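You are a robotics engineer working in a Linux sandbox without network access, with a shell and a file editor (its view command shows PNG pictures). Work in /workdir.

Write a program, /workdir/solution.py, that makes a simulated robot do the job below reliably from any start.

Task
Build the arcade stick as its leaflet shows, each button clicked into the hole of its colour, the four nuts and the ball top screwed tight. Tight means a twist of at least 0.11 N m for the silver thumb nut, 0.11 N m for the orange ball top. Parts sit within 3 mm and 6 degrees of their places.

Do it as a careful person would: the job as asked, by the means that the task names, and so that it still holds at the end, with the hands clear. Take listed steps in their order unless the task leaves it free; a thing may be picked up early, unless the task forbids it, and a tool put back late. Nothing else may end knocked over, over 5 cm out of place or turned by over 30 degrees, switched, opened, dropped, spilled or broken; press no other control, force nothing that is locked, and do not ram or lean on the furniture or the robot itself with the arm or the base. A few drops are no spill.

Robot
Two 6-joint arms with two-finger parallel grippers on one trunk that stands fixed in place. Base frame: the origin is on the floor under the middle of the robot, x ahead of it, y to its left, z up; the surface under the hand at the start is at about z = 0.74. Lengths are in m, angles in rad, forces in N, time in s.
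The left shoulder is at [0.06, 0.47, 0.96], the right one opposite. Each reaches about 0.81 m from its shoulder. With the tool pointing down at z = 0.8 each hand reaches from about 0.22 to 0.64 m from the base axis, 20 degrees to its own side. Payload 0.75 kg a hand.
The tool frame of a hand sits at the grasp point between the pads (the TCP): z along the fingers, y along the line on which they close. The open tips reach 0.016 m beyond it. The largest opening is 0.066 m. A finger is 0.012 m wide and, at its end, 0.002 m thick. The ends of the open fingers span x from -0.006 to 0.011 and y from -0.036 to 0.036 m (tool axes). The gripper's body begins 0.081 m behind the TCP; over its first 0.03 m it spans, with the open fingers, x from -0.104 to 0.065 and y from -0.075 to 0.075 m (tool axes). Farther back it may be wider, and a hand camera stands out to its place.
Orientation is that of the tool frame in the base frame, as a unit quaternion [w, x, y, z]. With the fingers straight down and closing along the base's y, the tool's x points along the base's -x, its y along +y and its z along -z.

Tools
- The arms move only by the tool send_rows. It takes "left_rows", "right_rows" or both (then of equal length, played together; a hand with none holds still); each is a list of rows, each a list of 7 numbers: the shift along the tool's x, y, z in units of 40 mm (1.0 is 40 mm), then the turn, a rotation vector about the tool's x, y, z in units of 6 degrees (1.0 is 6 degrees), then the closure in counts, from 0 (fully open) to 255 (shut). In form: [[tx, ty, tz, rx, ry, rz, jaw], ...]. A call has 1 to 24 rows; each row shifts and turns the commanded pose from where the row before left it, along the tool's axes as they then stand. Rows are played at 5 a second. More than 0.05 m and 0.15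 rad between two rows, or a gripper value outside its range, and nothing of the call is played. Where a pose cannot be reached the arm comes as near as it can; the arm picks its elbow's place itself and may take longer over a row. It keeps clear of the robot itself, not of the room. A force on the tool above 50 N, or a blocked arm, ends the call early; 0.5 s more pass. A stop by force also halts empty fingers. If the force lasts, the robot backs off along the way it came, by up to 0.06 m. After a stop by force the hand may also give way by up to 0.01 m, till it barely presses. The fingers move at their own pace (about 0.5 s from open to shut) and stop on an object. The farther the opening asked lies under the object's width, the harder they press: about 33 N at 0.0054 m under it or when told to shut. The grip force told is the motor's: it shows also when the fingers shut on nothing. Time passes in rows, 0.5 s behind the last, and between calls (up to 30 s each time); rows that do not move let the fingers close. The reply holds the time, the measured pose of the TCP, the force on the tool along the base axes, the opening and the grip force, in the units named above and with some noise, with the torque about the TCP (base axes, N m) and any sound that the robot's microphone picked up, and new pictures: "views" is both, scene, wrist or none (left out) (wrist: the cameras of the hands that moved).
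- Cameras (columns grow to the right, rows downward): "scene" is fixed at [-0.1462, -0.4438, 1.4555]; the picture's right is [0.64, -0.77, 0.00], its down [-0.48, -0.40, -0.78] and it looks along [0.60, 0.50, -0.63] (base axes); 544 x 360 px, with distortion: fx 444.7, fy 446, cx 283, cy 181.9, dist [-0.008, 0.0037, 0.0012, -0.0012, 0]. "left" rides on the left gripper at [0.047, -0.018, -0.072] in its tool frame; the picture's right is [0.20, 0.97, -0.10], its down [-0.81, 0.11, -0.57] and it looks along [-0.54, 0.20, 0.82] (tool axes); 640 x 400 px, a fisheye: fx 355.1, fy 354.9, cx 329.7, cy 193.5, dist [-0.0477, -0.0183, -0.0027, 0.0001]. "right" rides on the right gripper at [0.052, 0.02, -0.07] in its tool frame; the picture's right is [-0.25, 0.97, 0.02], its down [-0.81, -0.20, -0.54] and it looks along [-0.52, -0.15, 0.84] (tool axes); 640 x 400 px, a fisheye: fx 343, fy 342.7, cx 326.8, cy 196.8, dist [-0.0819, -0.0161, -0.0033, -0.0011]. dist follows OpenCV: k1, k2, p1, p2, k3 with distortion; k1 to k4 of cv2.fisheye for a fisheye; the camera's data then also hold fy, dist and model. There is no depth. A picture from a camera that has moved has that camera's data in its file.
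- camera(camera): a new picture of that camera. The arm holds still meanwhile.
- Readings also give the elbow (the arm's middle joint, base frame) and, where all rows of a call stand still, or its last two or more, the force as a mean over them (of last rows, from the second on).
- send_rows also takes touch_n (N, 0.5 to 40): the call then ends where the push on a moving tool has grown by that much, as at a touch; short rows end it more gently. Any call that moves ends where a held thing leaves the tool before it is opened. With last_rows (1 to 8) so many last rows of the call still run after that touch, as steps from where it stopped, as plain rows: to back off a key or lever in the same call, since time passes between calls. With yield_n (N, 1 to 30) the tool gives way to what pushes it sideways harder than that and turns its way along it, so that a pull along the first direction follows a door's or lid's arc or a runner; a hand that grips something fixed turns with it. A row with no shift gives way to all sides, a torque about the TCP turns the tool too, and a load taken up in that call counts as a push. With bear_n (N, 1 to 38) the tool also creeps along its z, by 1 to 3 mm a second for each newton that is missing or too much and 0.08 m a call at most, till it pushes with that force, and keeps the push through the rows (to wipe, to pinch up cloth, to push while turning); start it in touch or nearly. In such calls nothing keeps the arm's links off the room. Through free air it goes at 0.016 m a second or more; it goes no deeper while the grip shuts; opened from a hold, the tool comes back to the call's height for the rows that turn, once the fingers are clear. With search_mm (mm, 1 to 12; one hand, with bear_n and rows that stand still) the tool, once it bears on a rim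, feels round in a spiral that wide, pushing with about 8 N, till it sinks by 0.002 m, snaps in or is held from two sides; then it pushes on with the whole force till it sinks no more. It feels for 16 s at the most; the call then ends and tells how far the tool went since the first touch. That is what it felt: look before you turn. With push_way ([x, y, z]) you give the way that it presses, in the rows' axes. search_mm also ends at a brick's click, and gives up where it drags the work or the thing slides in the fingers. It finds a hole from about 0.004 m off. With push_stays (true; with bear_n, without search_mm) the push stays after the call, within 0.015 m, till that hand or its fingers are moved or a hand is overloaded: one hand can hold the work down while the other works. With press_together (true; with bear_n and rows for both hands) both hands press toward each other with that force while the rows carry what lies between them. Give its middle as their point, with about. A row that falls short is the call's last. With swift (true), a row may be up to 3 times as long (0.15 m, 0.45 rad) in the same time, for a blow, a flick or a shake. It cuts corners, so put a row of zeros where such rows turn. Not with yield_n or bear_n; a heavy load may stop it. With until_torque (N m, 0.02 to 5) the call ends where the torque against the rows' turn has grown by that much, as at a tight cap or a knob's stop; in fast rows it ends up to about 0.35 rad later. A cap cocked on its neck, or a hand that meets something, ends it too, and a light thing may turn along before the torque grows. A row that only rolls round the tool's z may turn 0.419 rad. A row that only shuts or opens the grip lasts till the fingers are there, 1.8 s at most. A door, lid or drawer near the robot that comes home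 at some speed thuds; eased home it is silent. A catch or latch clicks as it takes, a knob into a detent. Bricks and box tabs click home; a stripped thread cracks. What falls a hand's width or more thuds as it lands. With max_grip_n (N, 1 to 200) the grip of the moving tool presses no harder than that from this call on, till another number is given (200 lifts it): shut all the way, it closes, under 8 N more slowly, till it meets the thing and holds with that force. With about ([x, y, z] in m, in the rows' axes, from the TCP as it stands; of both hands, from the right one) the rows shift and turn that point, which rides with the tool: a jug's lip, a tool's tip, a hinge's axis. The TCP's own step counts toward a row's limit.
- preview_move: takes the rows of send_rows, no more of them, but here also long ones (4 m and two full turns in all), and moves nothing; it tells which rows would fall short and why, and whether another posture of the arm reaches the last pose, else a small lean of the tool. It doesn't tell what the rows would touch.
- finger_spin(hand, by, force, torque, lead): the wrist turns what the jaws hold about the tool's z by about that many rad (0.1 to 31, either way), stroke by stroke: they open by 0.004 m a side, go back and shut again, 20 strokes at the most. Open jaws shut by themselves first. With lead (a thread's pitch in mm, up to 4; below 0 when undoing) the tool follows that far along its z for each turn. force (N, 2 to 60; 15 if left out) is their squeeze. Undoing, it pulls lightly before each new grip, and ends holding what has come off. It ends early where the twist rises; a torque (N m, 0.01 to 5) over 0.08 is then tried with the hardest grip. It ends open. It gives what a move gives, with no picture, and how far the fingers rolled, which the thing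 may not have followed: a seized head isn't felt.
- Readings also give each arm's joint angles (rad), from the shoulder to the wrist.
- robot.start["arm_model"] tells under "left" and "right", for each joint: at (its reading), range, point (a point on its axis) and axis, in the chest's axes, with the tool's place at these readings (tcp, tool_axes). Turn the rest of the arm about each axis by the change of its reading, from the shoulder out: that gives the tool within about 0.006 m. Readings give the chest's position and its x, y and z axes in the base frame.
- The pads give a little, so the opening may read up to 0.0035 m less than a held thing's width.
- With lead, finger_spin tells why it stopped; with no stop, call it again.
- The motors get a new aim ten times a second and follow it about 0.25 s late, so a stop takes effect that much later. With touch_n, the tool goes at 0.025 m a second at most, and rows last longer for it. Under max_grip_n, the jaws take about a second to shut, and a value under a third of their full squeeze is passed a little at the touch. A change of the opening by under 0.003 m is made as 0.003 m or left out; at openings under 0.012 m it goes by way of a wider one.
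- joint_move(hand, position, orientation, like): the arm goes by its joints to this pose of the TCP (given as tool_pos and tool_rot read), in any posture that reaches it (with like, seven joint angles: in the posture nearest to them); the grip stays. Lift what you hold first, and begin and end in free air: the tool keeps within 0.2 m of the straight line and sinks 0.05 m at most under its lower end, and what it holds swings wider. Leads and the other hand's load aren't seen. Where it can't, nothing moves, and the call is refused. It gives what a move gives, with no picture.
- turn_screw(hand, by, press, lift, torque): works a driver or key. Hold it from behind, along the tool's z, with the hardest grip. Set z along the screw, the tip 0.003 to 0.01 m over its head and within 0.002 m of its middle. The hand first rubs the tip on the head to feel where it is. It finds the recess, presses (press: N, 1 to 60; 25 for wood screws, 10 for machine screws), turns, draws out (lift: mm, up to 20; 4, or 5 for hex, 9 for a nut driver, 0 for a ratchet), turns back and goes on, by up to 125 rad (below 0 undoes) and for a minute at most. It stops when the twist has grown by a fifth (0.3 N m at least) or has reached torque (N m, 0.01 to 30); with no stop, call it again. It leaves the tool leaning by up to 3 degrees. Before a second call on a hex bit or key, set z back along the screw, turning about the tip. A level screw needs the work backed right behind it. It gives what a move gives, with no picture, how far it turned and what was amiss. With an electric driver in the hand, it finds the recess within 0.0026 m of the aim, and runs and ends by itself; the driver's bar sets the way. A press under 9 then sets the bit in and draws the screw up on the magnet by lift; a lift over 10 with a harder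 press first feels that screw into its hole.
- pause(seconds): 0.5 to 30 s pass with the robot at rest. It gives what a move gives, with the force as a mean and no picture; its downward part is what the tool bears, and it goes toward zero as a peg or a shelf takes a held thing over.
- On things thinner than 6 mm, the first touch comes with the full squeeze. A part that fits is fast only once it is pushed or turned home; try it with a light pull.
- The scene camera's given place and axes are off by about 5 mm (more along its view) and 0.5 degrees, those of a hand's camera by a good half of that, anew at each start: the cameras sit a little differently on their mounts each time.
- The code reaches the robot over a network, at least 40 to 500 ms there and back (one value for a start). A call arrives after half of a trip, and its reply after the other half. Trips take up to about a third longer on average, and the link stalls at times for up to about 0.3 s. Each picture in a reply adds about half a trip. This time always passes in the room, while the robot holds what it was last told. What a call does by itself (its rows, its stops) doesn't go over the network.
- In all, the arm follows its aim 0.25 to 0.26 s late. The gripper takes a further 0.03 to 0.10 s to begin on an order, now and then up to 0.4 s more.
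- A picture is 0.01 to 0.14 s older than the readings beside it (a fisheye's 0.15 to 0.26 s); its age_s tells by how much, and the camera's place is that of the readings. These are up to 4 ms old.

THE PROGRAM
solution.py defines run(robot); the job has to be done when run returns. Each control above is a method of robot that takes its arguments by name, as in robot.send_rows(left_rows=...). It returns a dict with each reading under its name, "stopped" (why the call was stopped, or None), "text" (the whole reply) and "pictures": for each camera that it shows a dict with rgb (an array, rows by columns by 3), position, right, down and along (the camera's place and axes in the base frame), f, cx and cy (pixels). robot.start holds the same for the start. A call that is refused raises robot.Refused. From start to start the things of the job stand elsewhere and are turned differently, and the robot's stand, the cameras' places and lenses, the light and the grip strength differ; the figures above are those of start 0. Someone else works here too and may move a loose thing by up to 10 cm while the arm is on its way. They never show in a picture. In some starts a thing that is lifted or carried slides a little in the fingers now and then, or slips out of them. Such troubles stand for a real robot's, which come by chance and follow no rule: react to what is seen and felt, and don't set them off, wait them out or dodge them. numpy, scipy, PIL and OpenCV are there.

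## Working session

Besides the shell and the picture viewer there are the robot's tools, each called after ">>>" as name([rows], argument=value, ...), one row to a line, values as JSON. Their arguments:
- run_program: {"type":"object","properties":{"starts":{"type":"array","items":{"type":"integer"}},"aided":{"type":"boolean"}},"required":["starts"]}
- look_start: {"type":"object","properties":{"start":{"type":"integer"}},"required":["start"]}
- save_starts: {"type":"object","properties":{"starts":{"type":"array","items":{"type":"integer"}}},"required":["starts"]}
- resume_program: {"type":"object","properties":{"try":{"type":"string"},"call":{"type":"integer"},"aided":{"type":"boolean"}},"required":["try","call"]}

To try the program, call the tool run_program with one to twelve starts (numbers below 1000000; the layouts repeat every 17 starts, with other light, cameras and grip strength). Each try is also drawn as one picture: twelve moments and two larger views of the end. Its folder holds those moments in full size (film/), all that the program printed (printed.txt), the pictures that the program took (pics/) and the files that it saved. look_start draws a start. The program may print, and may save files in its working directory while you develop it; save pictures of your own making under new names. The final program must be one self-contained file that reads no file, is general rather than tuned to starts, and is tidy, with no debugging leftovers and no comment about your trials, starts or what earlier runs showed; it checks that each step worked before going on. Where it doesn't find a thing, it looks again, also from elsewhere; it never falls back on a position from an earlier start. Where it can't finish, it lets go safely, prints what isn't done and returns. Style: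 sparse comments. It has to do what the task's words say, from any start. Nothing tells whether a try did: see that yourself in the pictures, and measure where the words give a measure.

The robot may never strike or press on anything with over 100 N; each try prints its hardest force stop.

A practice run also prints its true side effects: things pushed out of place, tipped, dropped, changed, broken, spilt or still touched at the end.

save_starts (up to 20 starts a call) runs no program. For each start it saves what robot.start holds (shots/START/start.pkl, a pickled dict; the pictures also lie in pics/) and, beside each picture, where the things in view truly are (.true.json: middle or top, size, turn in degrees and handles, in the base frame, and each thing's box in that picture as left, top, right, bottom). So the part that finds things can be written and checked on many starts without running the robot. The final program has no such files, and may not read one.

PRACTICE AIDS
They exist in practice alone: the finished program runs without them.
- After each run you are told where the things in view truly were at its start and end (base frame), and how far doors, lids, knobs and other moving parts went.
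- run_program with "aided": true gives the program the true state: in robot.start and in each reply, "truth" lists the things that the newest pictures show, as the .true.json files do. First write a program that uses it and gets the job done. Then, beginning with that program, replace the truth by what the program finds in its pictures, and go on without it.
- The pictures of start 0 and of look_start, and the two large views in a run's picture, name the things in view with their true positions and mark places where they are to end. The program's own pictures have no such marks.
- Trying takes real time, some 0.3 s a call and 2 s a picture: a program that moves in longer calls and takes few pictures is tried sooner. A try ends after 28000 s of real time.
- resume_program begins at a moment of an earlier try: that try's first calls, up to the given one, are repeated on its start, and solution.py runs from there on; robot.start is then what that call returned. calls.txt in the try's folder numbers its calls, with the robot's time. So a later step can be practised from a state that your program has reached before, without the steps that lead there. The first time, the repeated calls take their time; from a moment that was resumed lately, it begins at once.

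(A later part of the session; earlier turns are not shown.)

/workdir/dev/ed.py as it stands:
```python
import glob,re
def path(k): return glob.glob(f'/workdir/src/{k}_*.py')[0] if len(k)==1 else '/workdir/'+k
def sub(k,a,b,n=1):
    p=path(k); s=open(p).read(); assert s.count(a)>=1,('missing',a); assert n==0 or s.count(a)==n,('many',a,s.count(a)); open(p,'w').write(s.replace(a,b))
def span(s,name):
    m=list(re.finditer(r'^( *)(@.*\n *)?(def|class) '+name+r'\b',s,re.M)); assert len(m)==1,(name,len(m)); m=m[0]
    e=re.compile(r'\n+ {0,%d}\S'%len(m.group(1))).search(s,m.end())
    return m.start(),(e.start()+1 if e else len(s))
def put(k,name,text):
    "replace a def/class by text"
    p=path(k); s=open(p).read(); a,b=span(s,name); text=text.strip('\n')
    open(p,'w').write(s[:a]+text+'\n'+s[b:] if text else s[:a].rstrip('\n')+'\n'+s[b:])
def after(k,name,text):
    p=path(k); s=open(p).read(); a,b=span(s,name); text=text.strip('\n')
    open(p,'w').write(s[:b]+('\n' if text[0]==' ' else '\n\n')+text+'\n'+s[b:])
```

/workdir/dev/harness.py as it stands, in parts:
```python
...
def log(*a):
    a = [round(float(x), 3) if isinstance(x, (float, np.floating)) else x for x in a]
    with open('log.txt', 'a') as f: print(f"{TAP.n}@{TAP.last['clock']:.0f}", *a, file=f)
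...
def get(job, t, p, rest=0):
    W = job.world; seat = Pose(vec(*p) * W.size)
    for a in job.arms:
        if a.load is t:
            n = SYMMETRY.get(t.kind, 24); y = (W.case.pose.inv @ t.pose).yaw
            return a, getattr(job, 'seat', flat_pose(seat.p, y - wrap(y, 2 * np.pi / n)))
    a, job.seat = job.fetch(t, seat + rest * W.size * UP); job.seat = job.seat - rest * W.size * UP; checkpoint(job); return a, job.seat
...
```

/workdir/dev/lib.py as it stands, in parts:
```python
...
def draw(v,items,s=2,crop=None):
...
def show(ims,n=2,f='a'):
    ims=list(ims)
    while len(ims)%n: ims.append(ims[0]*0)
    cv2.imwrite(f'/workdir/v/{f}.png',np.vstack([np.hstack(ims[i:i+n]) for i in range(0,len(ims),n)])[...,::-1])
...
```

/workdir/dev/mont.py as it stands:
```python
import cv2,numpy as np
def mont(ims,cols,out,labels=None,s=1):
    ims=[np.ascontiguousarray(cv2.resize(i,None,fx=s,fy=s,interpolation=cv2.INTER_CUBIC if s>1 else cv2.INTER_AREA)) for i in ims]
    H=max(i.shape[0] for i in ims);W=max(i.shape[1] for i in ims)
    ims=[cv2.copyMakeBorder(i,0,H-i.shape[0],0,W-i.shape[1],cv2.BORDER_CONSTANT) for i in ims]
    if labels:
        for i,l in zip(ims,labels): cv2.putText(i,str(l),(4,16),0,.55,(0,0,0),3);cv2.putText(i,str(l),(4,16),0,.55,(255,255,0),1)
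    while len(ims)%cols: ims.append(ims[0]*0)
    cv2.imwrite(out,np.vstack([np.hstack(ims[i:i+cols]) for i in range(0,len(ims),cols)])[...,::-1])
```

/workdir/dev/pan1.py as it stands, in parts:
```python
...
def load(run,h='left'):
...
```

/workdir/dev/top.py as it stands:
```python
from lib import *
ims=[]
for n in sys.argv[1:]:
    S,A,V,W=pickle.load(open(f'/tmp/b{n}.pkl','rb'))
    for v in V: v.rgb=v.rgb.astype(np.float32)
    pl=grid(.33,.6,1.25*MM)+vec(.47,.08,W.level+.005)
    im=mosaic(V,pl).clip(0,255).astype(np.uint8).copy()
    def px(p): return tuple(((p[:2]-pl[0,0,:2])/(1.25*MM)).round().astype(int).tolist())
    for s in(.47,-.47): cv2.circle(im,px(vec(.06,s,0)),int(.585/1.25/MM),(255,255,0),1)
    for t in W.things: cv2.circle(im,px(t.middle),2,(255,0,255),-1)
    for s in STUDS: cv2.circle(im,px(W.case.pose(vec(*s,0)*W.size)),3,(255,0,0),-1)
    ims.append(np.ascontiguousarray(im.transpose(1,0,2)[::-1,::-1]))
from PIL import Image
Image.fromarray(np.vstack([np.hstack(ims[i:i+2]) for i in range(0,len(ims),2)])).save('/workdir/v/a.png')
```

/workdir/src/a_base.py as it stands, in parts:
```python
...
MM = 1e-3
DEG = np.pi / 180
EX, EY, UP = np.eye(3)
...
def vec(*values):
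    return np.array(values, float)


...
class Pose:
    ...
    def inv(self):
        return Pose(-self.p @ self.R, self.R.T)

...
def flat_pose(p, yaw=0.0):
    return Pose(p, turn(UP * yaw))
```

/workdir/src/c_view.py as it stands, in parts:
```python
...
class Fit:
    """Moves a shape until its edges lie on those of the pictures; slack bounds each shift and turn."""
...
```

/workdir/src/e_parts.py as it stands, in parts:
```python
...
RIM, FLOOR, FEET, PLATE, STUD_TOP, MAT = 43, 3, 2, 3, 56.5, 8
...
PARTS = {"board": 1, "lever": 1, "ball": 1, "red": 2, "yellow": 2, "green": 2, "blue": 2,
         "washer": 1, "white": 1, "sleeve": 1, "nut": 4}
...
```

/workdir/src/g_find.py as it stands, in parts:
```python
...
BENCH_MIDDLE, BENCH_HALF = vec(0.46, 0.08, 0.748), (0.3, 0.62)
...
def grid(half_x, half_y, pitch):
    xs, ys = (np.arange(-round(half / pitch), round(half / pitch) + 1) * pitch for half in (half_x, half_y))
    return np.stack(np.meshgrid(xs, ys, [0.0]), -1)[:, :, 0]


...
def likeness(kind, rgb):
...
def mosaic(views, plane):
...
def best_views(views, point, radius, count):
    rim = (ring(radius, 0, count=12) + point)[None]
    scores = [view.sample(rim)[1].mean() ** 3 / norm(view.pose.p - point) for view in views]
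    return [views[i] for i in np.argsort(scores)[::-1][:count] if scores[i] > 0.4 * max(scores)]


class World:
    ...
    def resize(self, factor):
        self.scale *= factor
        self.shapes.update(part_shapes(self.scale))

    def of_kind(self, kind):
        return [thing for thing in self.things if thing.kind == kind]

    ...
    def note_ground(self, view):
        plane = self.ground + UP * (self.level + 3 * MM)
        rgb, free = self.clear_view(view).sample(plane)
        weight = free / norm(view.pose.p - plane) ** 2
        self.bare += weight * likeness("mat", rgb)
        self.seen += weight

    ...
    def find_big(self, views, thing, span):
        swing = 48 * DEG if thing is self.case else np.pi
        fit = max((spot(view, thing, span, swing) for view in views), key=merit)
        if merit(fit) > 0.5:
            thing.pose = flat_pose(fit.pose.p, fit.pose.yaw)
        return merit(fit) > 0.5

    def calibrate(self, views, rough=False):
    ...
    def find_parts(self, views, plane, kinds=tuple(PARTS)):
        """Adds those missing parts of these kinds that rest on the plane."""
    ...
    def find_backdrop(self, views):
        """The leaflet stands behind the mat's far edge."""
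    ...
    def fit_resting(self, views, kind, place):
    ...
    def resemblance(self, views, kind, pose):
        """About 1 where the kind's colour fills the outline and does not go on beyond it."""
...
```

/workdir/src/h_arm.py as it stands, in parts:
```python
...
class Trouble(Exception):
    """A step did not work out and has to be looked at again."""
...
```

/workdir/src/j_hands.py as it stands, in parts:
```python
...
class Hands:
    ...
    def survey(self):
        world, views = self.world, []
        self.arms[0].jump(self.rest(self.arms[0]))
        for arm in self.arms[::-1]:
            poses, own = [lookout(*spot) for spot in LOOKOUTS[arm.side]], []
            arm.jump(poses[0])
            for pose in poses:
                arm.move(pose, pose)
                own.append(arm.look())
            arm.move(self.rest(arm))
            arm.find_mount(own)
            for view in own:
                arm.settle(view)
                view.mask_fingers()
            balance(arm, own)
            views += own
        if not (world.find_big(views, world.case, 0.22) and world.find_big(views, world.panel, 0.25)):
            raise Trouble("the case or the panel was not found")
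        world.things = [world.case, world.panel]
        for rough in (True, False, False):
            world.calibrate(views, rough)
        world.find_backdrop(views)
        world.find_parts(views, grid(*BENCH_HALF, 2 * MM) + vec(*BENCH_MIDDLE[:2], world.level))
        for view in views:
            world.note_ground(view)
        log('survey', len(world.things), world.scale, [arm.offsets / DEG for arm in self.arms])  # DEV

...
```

View /workdir/runs/033_start114/film.png

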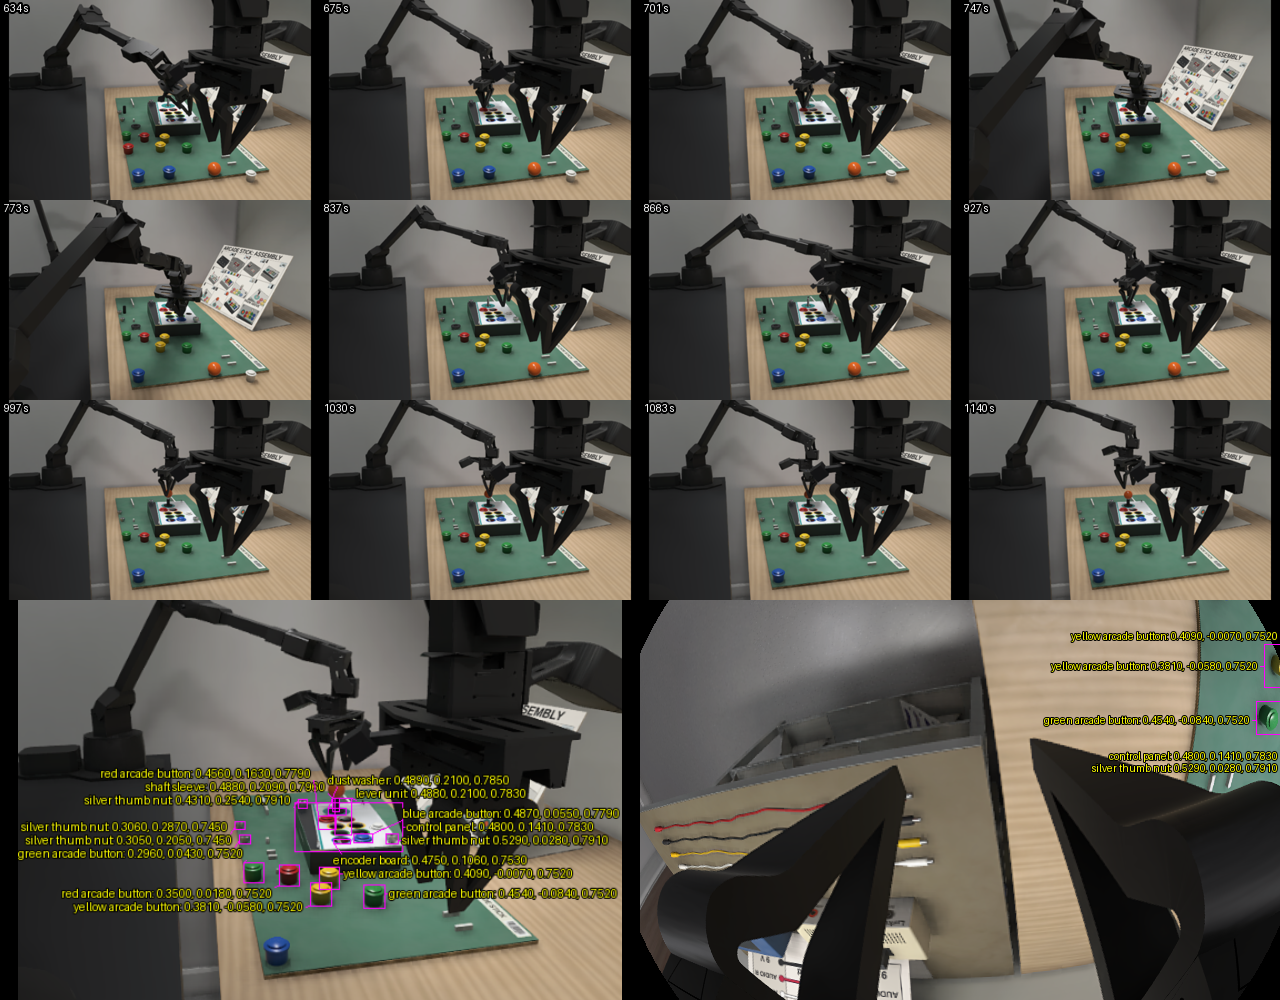

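```bash
cd /workdir/dev; export OMP_NUM_THREADS=1; python3 - <<'EOF'
from lib import *
S,A,V,W=pickle.load(open('/tmp/b102.pkl','rb'))
for h in('left','right'): print(np.array(S['arm_model'][h]['range']).round(3).tolist())
EOF
python3 top.py 102 111 115 118
```

```text
[[-3.054, 3.054], [-1.815, 1.222], [0.0, 0.0], [0.035, 3.107], [-3.054, 3.054], [-1.833, 2.199], [-3.054, 3.054]]
[[-3.054, 3.054], [-1.815, 1.222], [0.0, 0.0], [0.035, 3.107], [-3.054, 3.054], [-1.833, 2.199], [-3.054, 3.054]]Traceback (most recent call last):
  File "/workdir/dev/top.py", line 6, in <module>
    pl=grid(.33,.6,1.25*MM)+vec(.47,.08,W.level+.005)
                                        ^^^^^^^
AttributeError: 'World' object has no attribute 'level'
```

View /workdir/v/a.png

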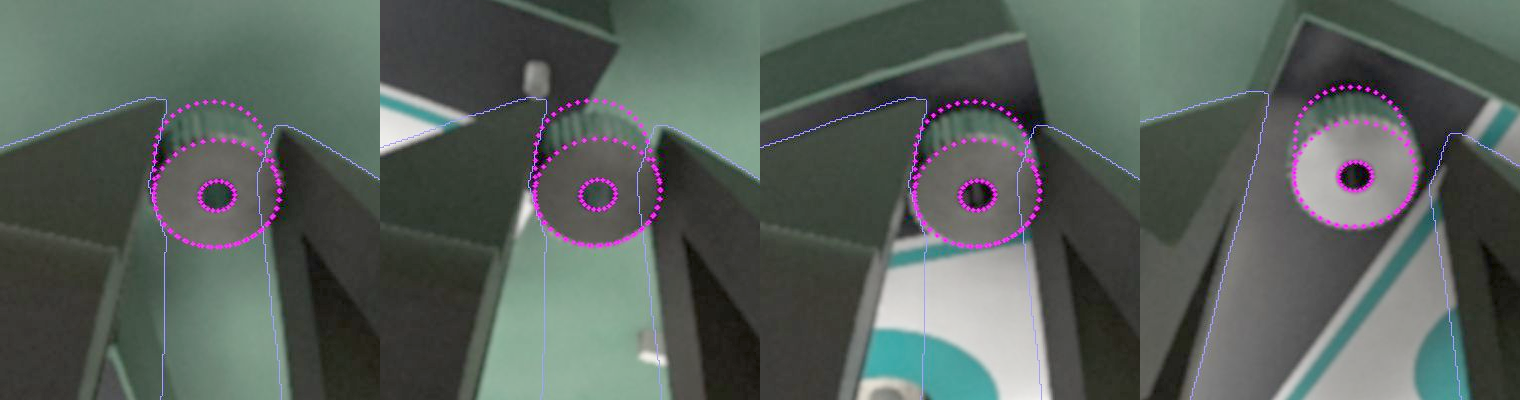

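```bash
cd /workdir/dev; cat stagea.py stageb.py; python3 - <<'EOF'
import pickle
S,L=pickle.load(open('/workdir/runs/009_start111/log.pkl','rb'))
print([(l['h'][0],l['tag'],bool(l['r']['pictures'])) for l in L]); print(S.keys())
EOF
```

```text
from lib import *
def stage_a(run,verbose=True):
    S,A,V=survey(run); t0=time.time(); s=.965; z=.748
    for a in A.values():
        vs=[v for v in V if v.arm is a]; px=np.vstack([rgb[fr] for rgb,fr in (v.sample(grid(.15,.3,.005)+vec(.47,.08,z)) for v in vs)])
        gr=px[(px[:,1]>1.12*px[:,0])&(px[:,1]>1.05*px[:,2])&(px[:,1]>50)]; a.grey=np.ones(3)*np.median(gr[:,1])
    sh=part_shapes(s); cs=[];ps=[]
    for v in V:
        sc,c=match([v],darkness,case_pattern(),5*MM*s,flat_pose((.5,.1,z+.025),-np.pi/2),.22,np.arange(-40,41,8)*DEG)
        f=Fit([v],sh['case'],c+-UP*.023,[.02]*3+[.08]*3,(16,10,6,4,3,2)); cs.append((f.support*min(f.share,.7),f.pose))
        sp,p=match([v],whiteness,cv2.resize(panel_pattern(),None,fx=.5,fy=.5,interpolation=cv2.INTER_AREA),6*MM*s,flat_pose((.48,.33,z+.016)),.22,np.arange(0,360,10)*DEG)
        p=match([v],whiteness,panel_pattern(),3*MM*s,p,.012,np.arange(-6,7,2)*DEG)[1]
        f=Fit([v],sh['panel'],p+-UP*.003,[.02]*3+[.08]*3,(6,6,4,3,2)); ps.append((f.support*min(f.share,.7),f.pose))
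    (sc,C),(sp,P)=max(cs,key=lambda x:x[0]),max(ps,key=lambda x:x[0])
    C=Thing('case',flat_pose(C.p,C.yaw));P=Thing('panel',flat_pose(P.p,P.yaw))
    for it in range(3):
        sh=part_shapes(s); sg=[]
        for v in V:
            c,p=C.pose,P.pose
            if it==0:
                c=match([v],darkness,case_pattern(),5*MM*s,c+UP*.023,.025,np.arange(-8,9,4)*DEG)[1]+-UP*.023
                p=match([v],whiteness,panel_pattern(),3*MM*s,p+UP*.003,.036,np.arange(-12,13,3)*DEG)[1]+-UP*.003
            for t,q,rs in((C,c,(16,10,6,4,3,2)),(P,p,(6,6,4,3,2))):
                f=Fit([v],sh[t.kind],q,[.02]*3+[.08]*3 if it==0 else [.005]*3+[.02]*3,rs[it:])
                if f.support>.55 and f.share>.3: sg.append((t,f.marks[0]))
        s*=adjust(sg)
        for v in V: v.arm.settle(v)
    tp=[t for t in S['truth'] if 'panel' in t['name']][0]
    if verbose: print(run[-3:],f'{sc:.2f} {sp:.2f}',[sum(t is k and m.view.arm is a for t,m in sg) for k in(C,P) for a in A.values()],f"{s:.3f} {tp['size'][0]/.25:.3f}",(C.pose.p/MM).round(),round(C.pose.yaw/DEG+90),((P.pose.p-[*tp['centre'][:2],tp['foot_top_z'][0]])/MM).round(1),*[(a.offsets/DEG).round(1) for a in A.values()],round(time.time()-t0))
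    return S,A,V,C,P,s
RUNS=[os.path.basename(d) for d in sorted(glob.glob('/workdir/runs/00[89]*'))]
if __name__=='__main__':
    for r in RUNS:
        D=stage_a(r)
        for v in D[2]: v.rgb=v.rgb.astype(np.float16)
        pickle.dump(D,open(f'/tmp/a{r[-3:]}.pkl','wb'))
from lib import *
RUNS=[os.path.basename(d) for d in sorted(glob.glob('/workdir/runs/00[89]*'))]
KIND=dict(encoder='board',lever='lever',control='panel',shaft='sleeve',dust='washer',silver='nut',red='red',yellow='yellow',green='green',blue='blue',small='white')
def stage(run):
    S,A,V=survey(run); t0=time.time(); W=World()
    for a in A.values(): balance(a,[v for v in V if v.arm is a])
    ok=W.find_big(V,W.case,.22),W.find_big(V,W.panel,.25); W.things+=[W.case,W.panel]
    W.calibrate(V,True); W.calibrate(V); W.find_backdrop(V); t1=time.time()
    pl=grid(*BENCH_HALF,2*MM)+vec(*BENCH_MIDDLE[:2],W.level)
    W.find_parts(V,pl,list(PARTS)[:7]); W.calibrate(V); pl[...,2]=W.level; W.find_parts(V,pl); W.calibrate(V)
    e=[];msg=[]
    for t in S['truth']:
        k=KIND[t['name'].split()[0]]; c=sorted(W.of_kind(k),key=lambda h:norm(h.middle-t['centre']))
        if not c or norm(c[0].middle-t['centre'])>.012: msg.append(('MISS',k,t['centre'],t['tilt'])); continue
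        e.append((c[0].middle-t['centre'])/MM); ti=np.arccos(c[0].pose.R[2,2])/DEG
        if abs(ti-t['tilt'])>4 or t['tilt']: msg.append((k,round(ti),t['tilt']))
    print(run[-3:],ok,len(W.things),f'{W.scale:.3f}',round(W.backdrop.yaw/DEG),round(W.backdrop.inv(W.case.pose.p)[0]/MM),np.mean(e,0),np.std(e,0),round(W.level/MM-np.mean(e,0)[2]-np.median([t['foot_top_z'][0] for t in S['truth']])/MM,1),msg,[(t.kind,round(float(t.merit),2)) for t in W.things[2:] if t.merit<.65],round(t1-t0),round(time.time()-t1),flush=True)
    for v in V: W.note_ground(v)
    return S,A,V,W
if __name__=='__main__':
    for r in RUNS:
        if len(sys.argv)>1 and r[-3:] not in sys.argv: continue
        D=stage(r)
        for v in D[2]: v.rgb=v.rgb.astype(np.float16)
        pickle.dump(D,open(f'/tmp/b{r[-3:]}.pkl','wb'))
[('l', 'jm', False), ('r', 'jm', False), ('r', 'survey', True), ('r', 'survey', True), ('r', 'survey', True), ('r', 'survey', True), ('r', 'survey', True), ('r', 'survey', True), ('r', 'survey', True), ('r', 'survey', True), ('r', 'survey', True), ('r', 'survey', True), ('r', 'finger', True), ('r', 'finger', True), ('r', 'finger', True), ('l', 'survey', True), ('l', 'survey', True), ('l', 'survey', True), ('l', 'survey', True), ('l', 'survey', True), ('l', 'survey', True), ('l', 'survey', True), ('l', 'survey', True), ('l', 'survey', True), ('l', 'survey', True), ('l', 'finger', True), ('l', 'finger', True), ('l', 'finger', True)]
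dict_keys(['stopped', 'text', 'clock', 'left_tool_pos', 'left_tool_rot', 'left_force', 'left_moment', 'left_width', 'left_finger_force', 'left_joint angles', 'left_elbow', 'right_tool_pos', 'right_tool_rot', 'right_force', 'right_moment', 'right_width', 'right_finger_force', 'right_joint angles', 'right_elbow', 'chest position', 'chest axes', 'truth', 'pictures', 'arm_model'])
```

```bash
cd /workdir && cat > /tmp/e.py <<'EOF'
import sys; sys.path.insert(0,'/workdir/dev')
from ed import *
sub('j','''        if not (world.find_big(views, world.case, 0.22) and world.find_big(views, world.panel, 0.25)):
            raise Trouble("the case or the panel was not found")
        world.things = [world.case, world.panel]
        for rough in (True, False, False):
            world.calibrate(views, rough)
        world.find_backdrop(views)
        world.find_parts(views, grid(*BENCH_HALF, 2 * MM) + vec(*BENCH_MIDDLE[:2], world.level))
        for view in views:
            world.note_ground(view)
''','''        if not world.take_stock(views):
            raise Trouble("the case or the panel was not found")
''')
after('g','calibrate','''
    def take_stock(self, views):
        if not (self.find_big(views, self.case, 0.22) and self.find_big(views, self.panel, 0.25)):
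            return False
        self.things = [self.case, self.panel]
        for rough in (True, False, False):
            self.calibrate(views, rough)
        self.find_backdrop(views)
        self.find_parts(views, grid(*BENCH_HALF, 2 * MM) + vec(*BENCH_MIDDLE[:2], self.level))
        for view in views:
            self.note_ground(view)
        return True
''')
sub('dev/stageb.py','''    ok=W.find_big(V,W.case,.22),W.find_big(V,W.panel,.25); W.things+=[W.case,W.panel]
    W.calibrate(V,True); W.calibrate(V); W.find_backdrop(V); t1=time.time()
    pl=grid(*BENCH_HALF,2*MM)+vec(*BENCH_MIDDLE[:2],W.level)
    W.find_parts(V,pl,list(PARTS)[:7]); W.calibrate(V); pl[...,2]=W.level; W.find_parts(V,pl); W.calibrate(V)
''','''    ok=W.take_stock(V); t1=time.time()
''')
sub('dev/stageb.py','    for v in V: W.note_ground(v)\n','')
EOF
python3 /tmp/e.py; cd dev; export OMP_NUM_THREADS=1; (python3 stageb.py 102 103 104 105 106 107 108 109 > /tmp/s1.txt 2>&1 &) ; python3 stageb.py 110 111 112 113 114 115 117 118 > /tmp/s2.txt 2>&1; sleep 5; cat /tmp/s1.txt /tmp/s2.txt | cut -c1-250; python3 top.py 102 111 115 118
```

```text
102 True 20 0.992 -4 -193 [-3.08 -0.31  1.39] [0.48 0.38 0.5 ] -0.4 [] [] 14 0
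103 True 19 0.967 -13 -188 [-3.32  3.24  1.31] [1.19 0.62 0.91] -0.3 [('MISS', 'board', [0.553, -0.33, 0.757], 0)] [('washer', 0.64), ('nut', 0.6)] 16 0
104 True 19 0.957 1 -187 [1.67 0.03 1.89] [0.54 0.6  0.88] -0.3 [('MISS', 'board', [0.546, -0.125, 0.752], 0)] [] 14 0
105 True 20 0.930 -7 -184 [ 3.54  3.22 -0.44] [1.66 0.59 0.92] -0.0 [('nut', 90, 90), ('blue', 84, 84)] [('board', 0.63), ('nut', 0.55)] 14 0
106 True 20 0.933 -13 -182 [0.94 1.42 1.94] [0.63 0.46 0.74] -0.0 [] [] 12 0
107 True 19 1.000 -12 -195 [ 0.72  0.22 -1.96] [0.62 0.6  0.73] -0.6 [('MISS', 'board', [0.519, -0.206, 0.761], 0)] [] 16 0
108 True 20 0.978 -7 -191 [-3.99 -2.09  1.1 ] [0.91 0.68 0.46] -0.4 [('green', 84, 84)] [] 14 0
109 True 20 0.989 2 -192 [1.62 5.07 1.24] [2.29 0.54 0.57] -0.8 [] [] 13 0
110 True 20 0.999 -4 -193 [-0.28  3.63  2.09] [3.22 1.3  0.71] -0.3 [] [] 13 0
111 True 20 0.961 -13 -187 [-5.2  -0.34  0.63] [0.59 0.86 0.56] -1.0 [] [('washer', 0.6)] 15 0
   rej white 0.49 [268.  94. 763.]
112 True 20 0.965 7 -187 [0.13 4.33 2.14] [1.11 0.57 0.6 ] -0.2 [] [] 13 0
   rej sleeve 0.54 [ 675. -325.  740.]
   rej sleeve 0.53 [ 685. -324.  740.]
   rej sleeve 0.49 [ 648. -328.  740.]
113 True 20 0.928 8 -181 [-0.    3.23  1.77] [2.41 1.21 0.83] -0.5 [('sleeve', 89, 90), ('red', 84, 84), ('green', 83, 84)] [] 16 0
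114 True 20 0.967 -4 -187 [-2.61  0.23 -1.8 ] [1.02 0.95 0.83] -0.7 [] [] 12 0
115 True 20 0.935 -14 -181 [ 3.9  -0.21  3.12] [0.8  0.42 1.05] -0.3 [] [] 13 0
117 True 20 0.961 -9 -187 [ 2.75  3.93 -0.17] [2.86 1.65 0.56] 0.3 [('sleeve', 90, 90)] [] 14 0
   rej sleeve 0.56 [ 710. -456.  741.]
   rej sleeve 0.53 [ 633. -458.  740.]
   rej sleeve 0.51 [ 648. -458.  739.]
   rej sleeve 0.5 [ 581. -460.  739.]
   rej sleeve 0.48 [ 556. -460.  740.]
   rej sleeve 0.46 [ 568. -460.  740.]
118 True 20 0.989 2 -202 [-6.22  1.49  3.89] [0.96 0.47 1.24] -0.1 [] [] 18 0
```

View /workdir/v/a.png

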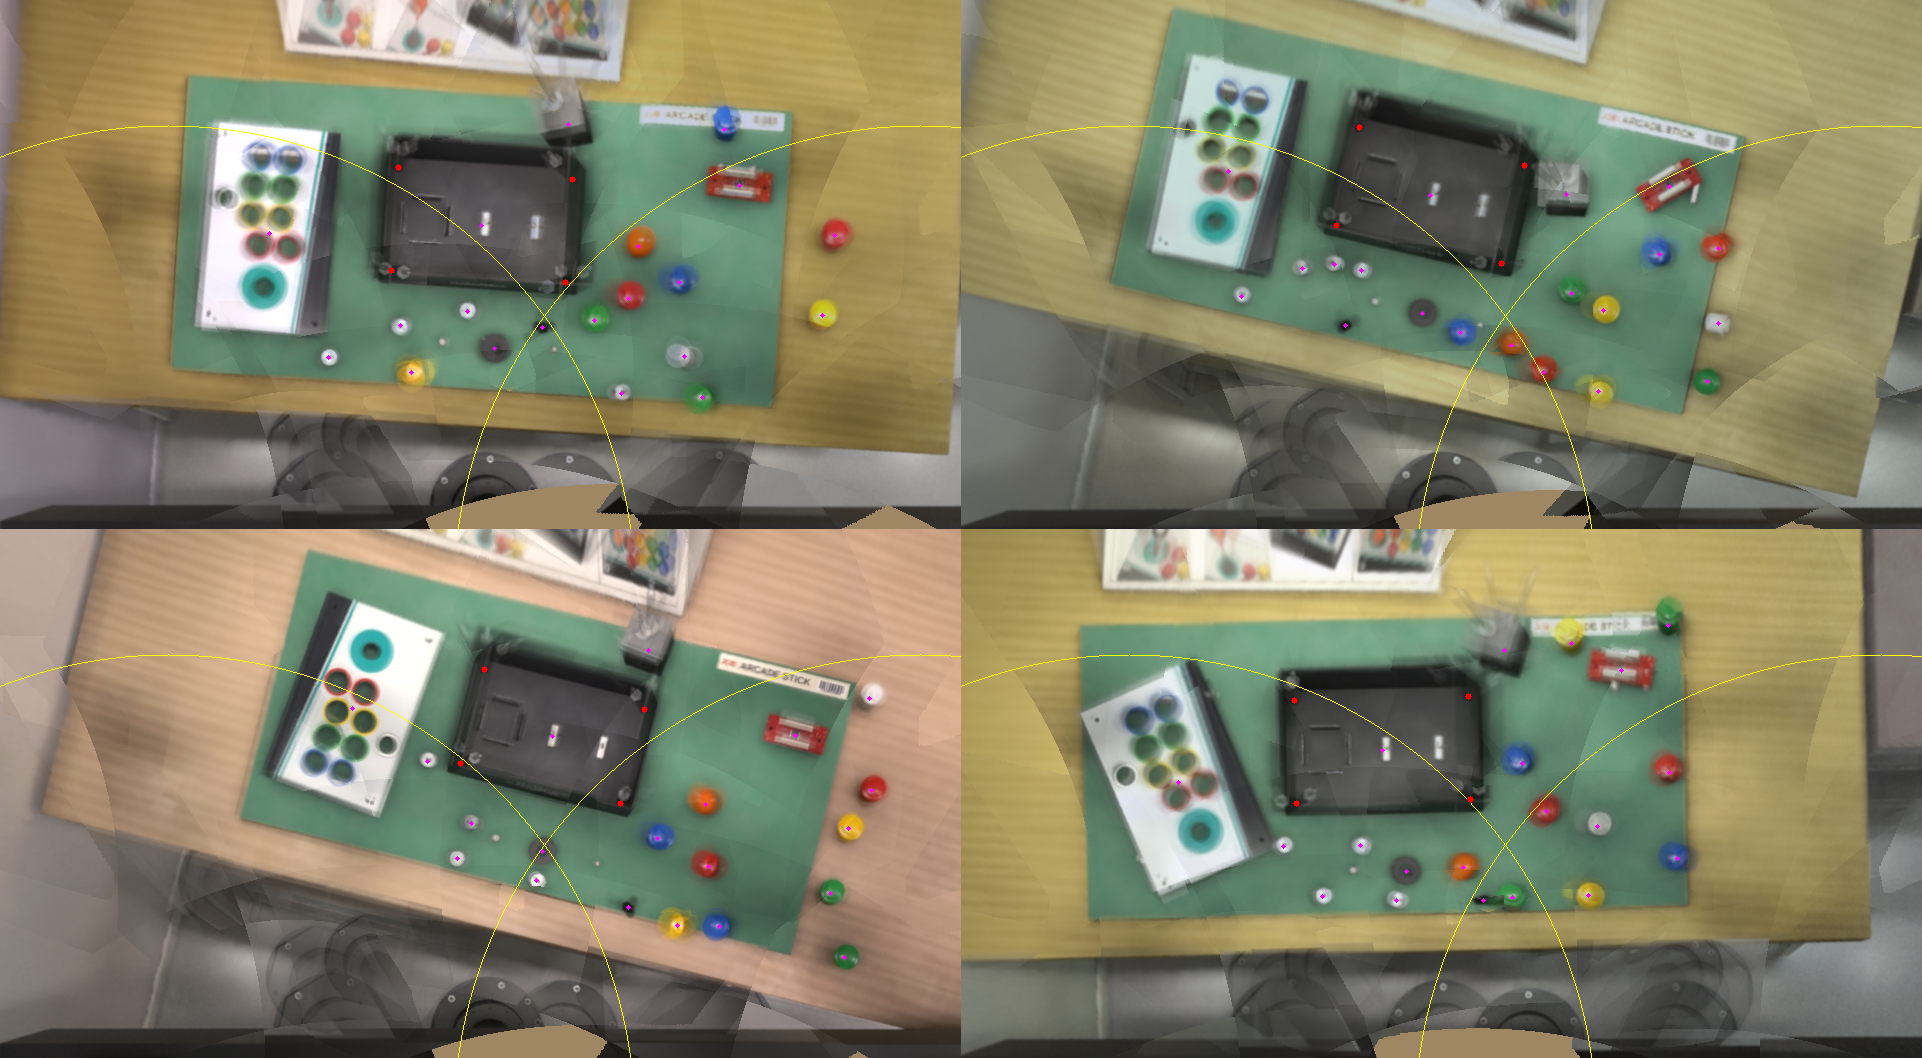

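```bash
cd /workdir/dev; export OMP_NUM_THREADS=1; python3 - <<'EOF'
from lib import *
import json
B={}
for f in glob.glob('/workdir/shots/*/pics/*.true.json')+glob.glob('/workdir/runs/*/pics/*.true.json'):
    try: d=json.load(open(f))
    except Exception: continue
    for t in (d if isinstance(d,list) else d.get('things',d.get('truth',[]))):
        if 'ball' in t['name']: B.setdefault(f.split('/')[3].split('start')[-1],set()).add((t['tilt'],round(t['foot_top_z'][1]-t['foot_top_z'][0],3),t['size'][0]))
print(sorted(B.items(),key=lambda k:int(k[0])))
ims=[]
for n in (103,104,107,105,114,102):
    S,A,V,W=pickle.load(open(f'/tmp/b{n}.pkl','rb'))
    for v in V: v.rgb=v.rgb.astype(np.float32)
    t=S['truth'][0]; p=vec(*t['centre'][:2],W.level)
    g,pose=W.fit_resting(V,'board',p); vs=best_views(V,p+.012*UP,.02,4)
    f=Fit(vs,W.shapes['board'],flat_pose(p+UP*MAT*W.size,t['yaw']*DEG),[4*MM,4*MM,1.2*MM,.03,.03,.3],(8,6,4,2))
    print(n,g,(pose.p-p)/MM,pose.yaw/DEG,t['yaw'],'|',f.support,f.share,W.resemblance(vs,'board',f.pose),(f.pose.p-p)/MM)
    ims.append(draw(vs[0],[(W.shapes['board'],f.pose)],2,(f.pose.p,100)))
show(ims,3)
EOF
```

```text
[]
103 0.8407613604419047 [-1.47  3.21  8.15] 77.38552123422579 -103.0 | 0.8382261063402844 0.9240121580547113 1.0 [-1.45  3.18  8.14]
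104 0.8223396126498362 [ 2.31 -0.42  8.86] 91.44233850130313 -89.0 | 0.8234526716486712 0.9660493827160493 1.0 [ 2.24 -0.45  8.91]
107 0.7719107432489752 [ 0.26 -1.09  9.57] 78.50727162617129 -101.0 | 0.77221913992453 0.9496183206106871 1.0 [ 0.26 -1.09  9.57]
105 0.6901692155073478 [6.08 3.45 6.89] 44.84073174692408 -135.0 | 0.686671184465556 0.9719626168224299 1.0 [6.02 3.38 6.9 ]
114 0.8393256144331998 [-2.49 -1.    9.1 ] 141.17937831317238 141.0 | 0.8379962526807797 0.9642301710730948 1.0 [-2.5  -1.01  9.11]
102 0.8052420730457662 [-2.49 -1.37  8.78] 83.34063049989355 83.0 | 0.8051389264955885 0.9625 1.0 [-2.49 -1.37  8.78]
```

View /workdir/v/a.png

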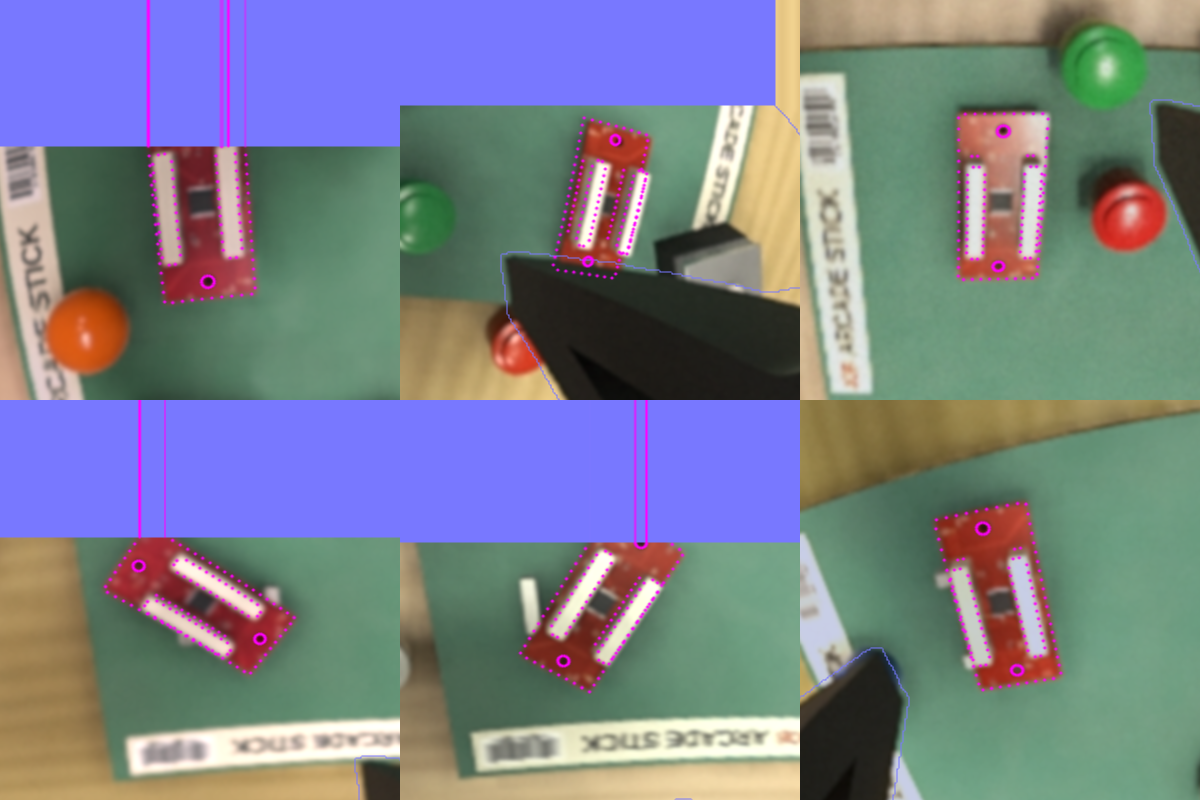

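```bash
cd /workdir/dev; export OMP_NUM_THREADS=1; grep -l "ball" ../shots/*/pics/*.true.json ../shots/*/*.true.json 2>/dev/null | wc -l; grep -l "ball" ../runs/*/pics/*.json | wc -l;  python3 - <<'EOF'
from lib import *
B={}
for r in sorted(glob.glob('/workdir/runs/00[89]*')):
    S,L=pickle.load(open(r+'/log.pkl','rb'))
    for l in L:
        for t in l['r'].get('truth') or []:
            if 'ball' in t['name']: B[r[-3:]]=(t['tilt'],t['yaw'],t['size'])
print(B)
for n in (103,104,107,105,114,102):
    S,A,V,W=pickle.load(open(f'/tmp/b{n}.pkl','rb'))
    for v in V: v.rgb=v.rgb.astype(np.float32)
    t=S['truth'][0]; p=vec(*t['centre'][:2],W.level); pl=grid(.15,.15,2*MM)+p
    likes=[np.float32(likeness('board',mosaic(V,pl+UP*h*MM))) for h in(1,12)]; sp=W.shapes['board'].radius/2/MM
    for k in(.55,.75):
        sc=np.max([cv2.GaussianBlur(l,(0,0),k*sp)-cv2.GaussianBlur(l,(0,0),1.6*sp) for l in likes],0); pk=(sc==ndimage.maximum_filter(sc,int(sp)*2+1))&(sc>.01)
        print(n,k,[(((q-p)[:2]/MM).round().tolist(),round(float(s),3),round(float(W.fit_resting(V,'board',q)[0]),2)) for q,s in zip(pl[pk],sc[pk])])
EOF
```

```text
0
0
{}
103 0.55 [([-46.0, -28.0], 0.205, 0.32)]
103 0.75 [([-22.0, -14.0], 0.134, 0.81)]
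104 0.55 [([-20.0, -76.0], 0.188, 0.14), ([2.0, 20.0], 0.141, 0.82), ([-150.0, 150.0], 0.359, 0.16)]
104 0.75 [([-16.0, -70.0], 0.099, 0.16), ([-150.0, 150.0], 0.208, 0.16)]
107 0.55 [([-42.0, 12.0], 0.19, 0.32)]
107 0.75 [([-22.0, 6.0], 0.129, 0.79)]
105 0.55 [([-44.0, -114.0], 0.194, 0.08), ([-6.0, -8.0], 0.176, 0.63)]
105 0.75 [([-44.0, -120.0], 0.096, 0.07), ([2.0, 0.0], 0.105, 0.63)]
114 0.55 [([-18.0, 12.0], 0.162, 0.83)]
114 0.75 [([-6.0, 2.0], 0.099, 0.84)]
102 0.55 [([-60.0, -132.0], 0.217, 0.08), ([-4.0, -14.0], 0.173, 0.81), ([-150.0, 150.0], 0.447, 0.11)]
102 0.75 [([-60.0, -150.0], 0.136, 0.09), ([-2.0, -2.0], 0.105, 0.81), ([-150.0, 150.0], 0.261, 0.11)]
```

```bash
cd /workdir/dev; export OMP_NUM_THREADS=1; python3 - <<'EOF'
from lib import *
ims=[]
for n in (102,115,114):
    S,A,V,W=pickle.load(open(f'/tmp/b{n}.pkl','rb'))
    for v in V: v.rgb=v.rgb.astype(np.float32)
    w=W.case.pose.inv(W.of_kind('washer')[0].pose.p)/W.size; print(w)
    p=W.case.pose(vec(25,-150,0)*W.size)
    for v in best_views(V,p,.08,2): ims.append(draw(v,[],1,(p,200)))
    r=np.uint8(255*W.bare/(W.seen+1e-9)); r=cv2.resize(r.T[::-1,::-1][20:180,50:370],(800,400)); ims+= [np.dstack([r[:,:400]]*3),np.dstack([r[:,400:]]*3)]
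show(ims,4)
EOF
```

```text
[  25.66 -154.3     6.15]
[  24.88 -152.29    5.88]
[  25.58 -151.13    6.98]
```

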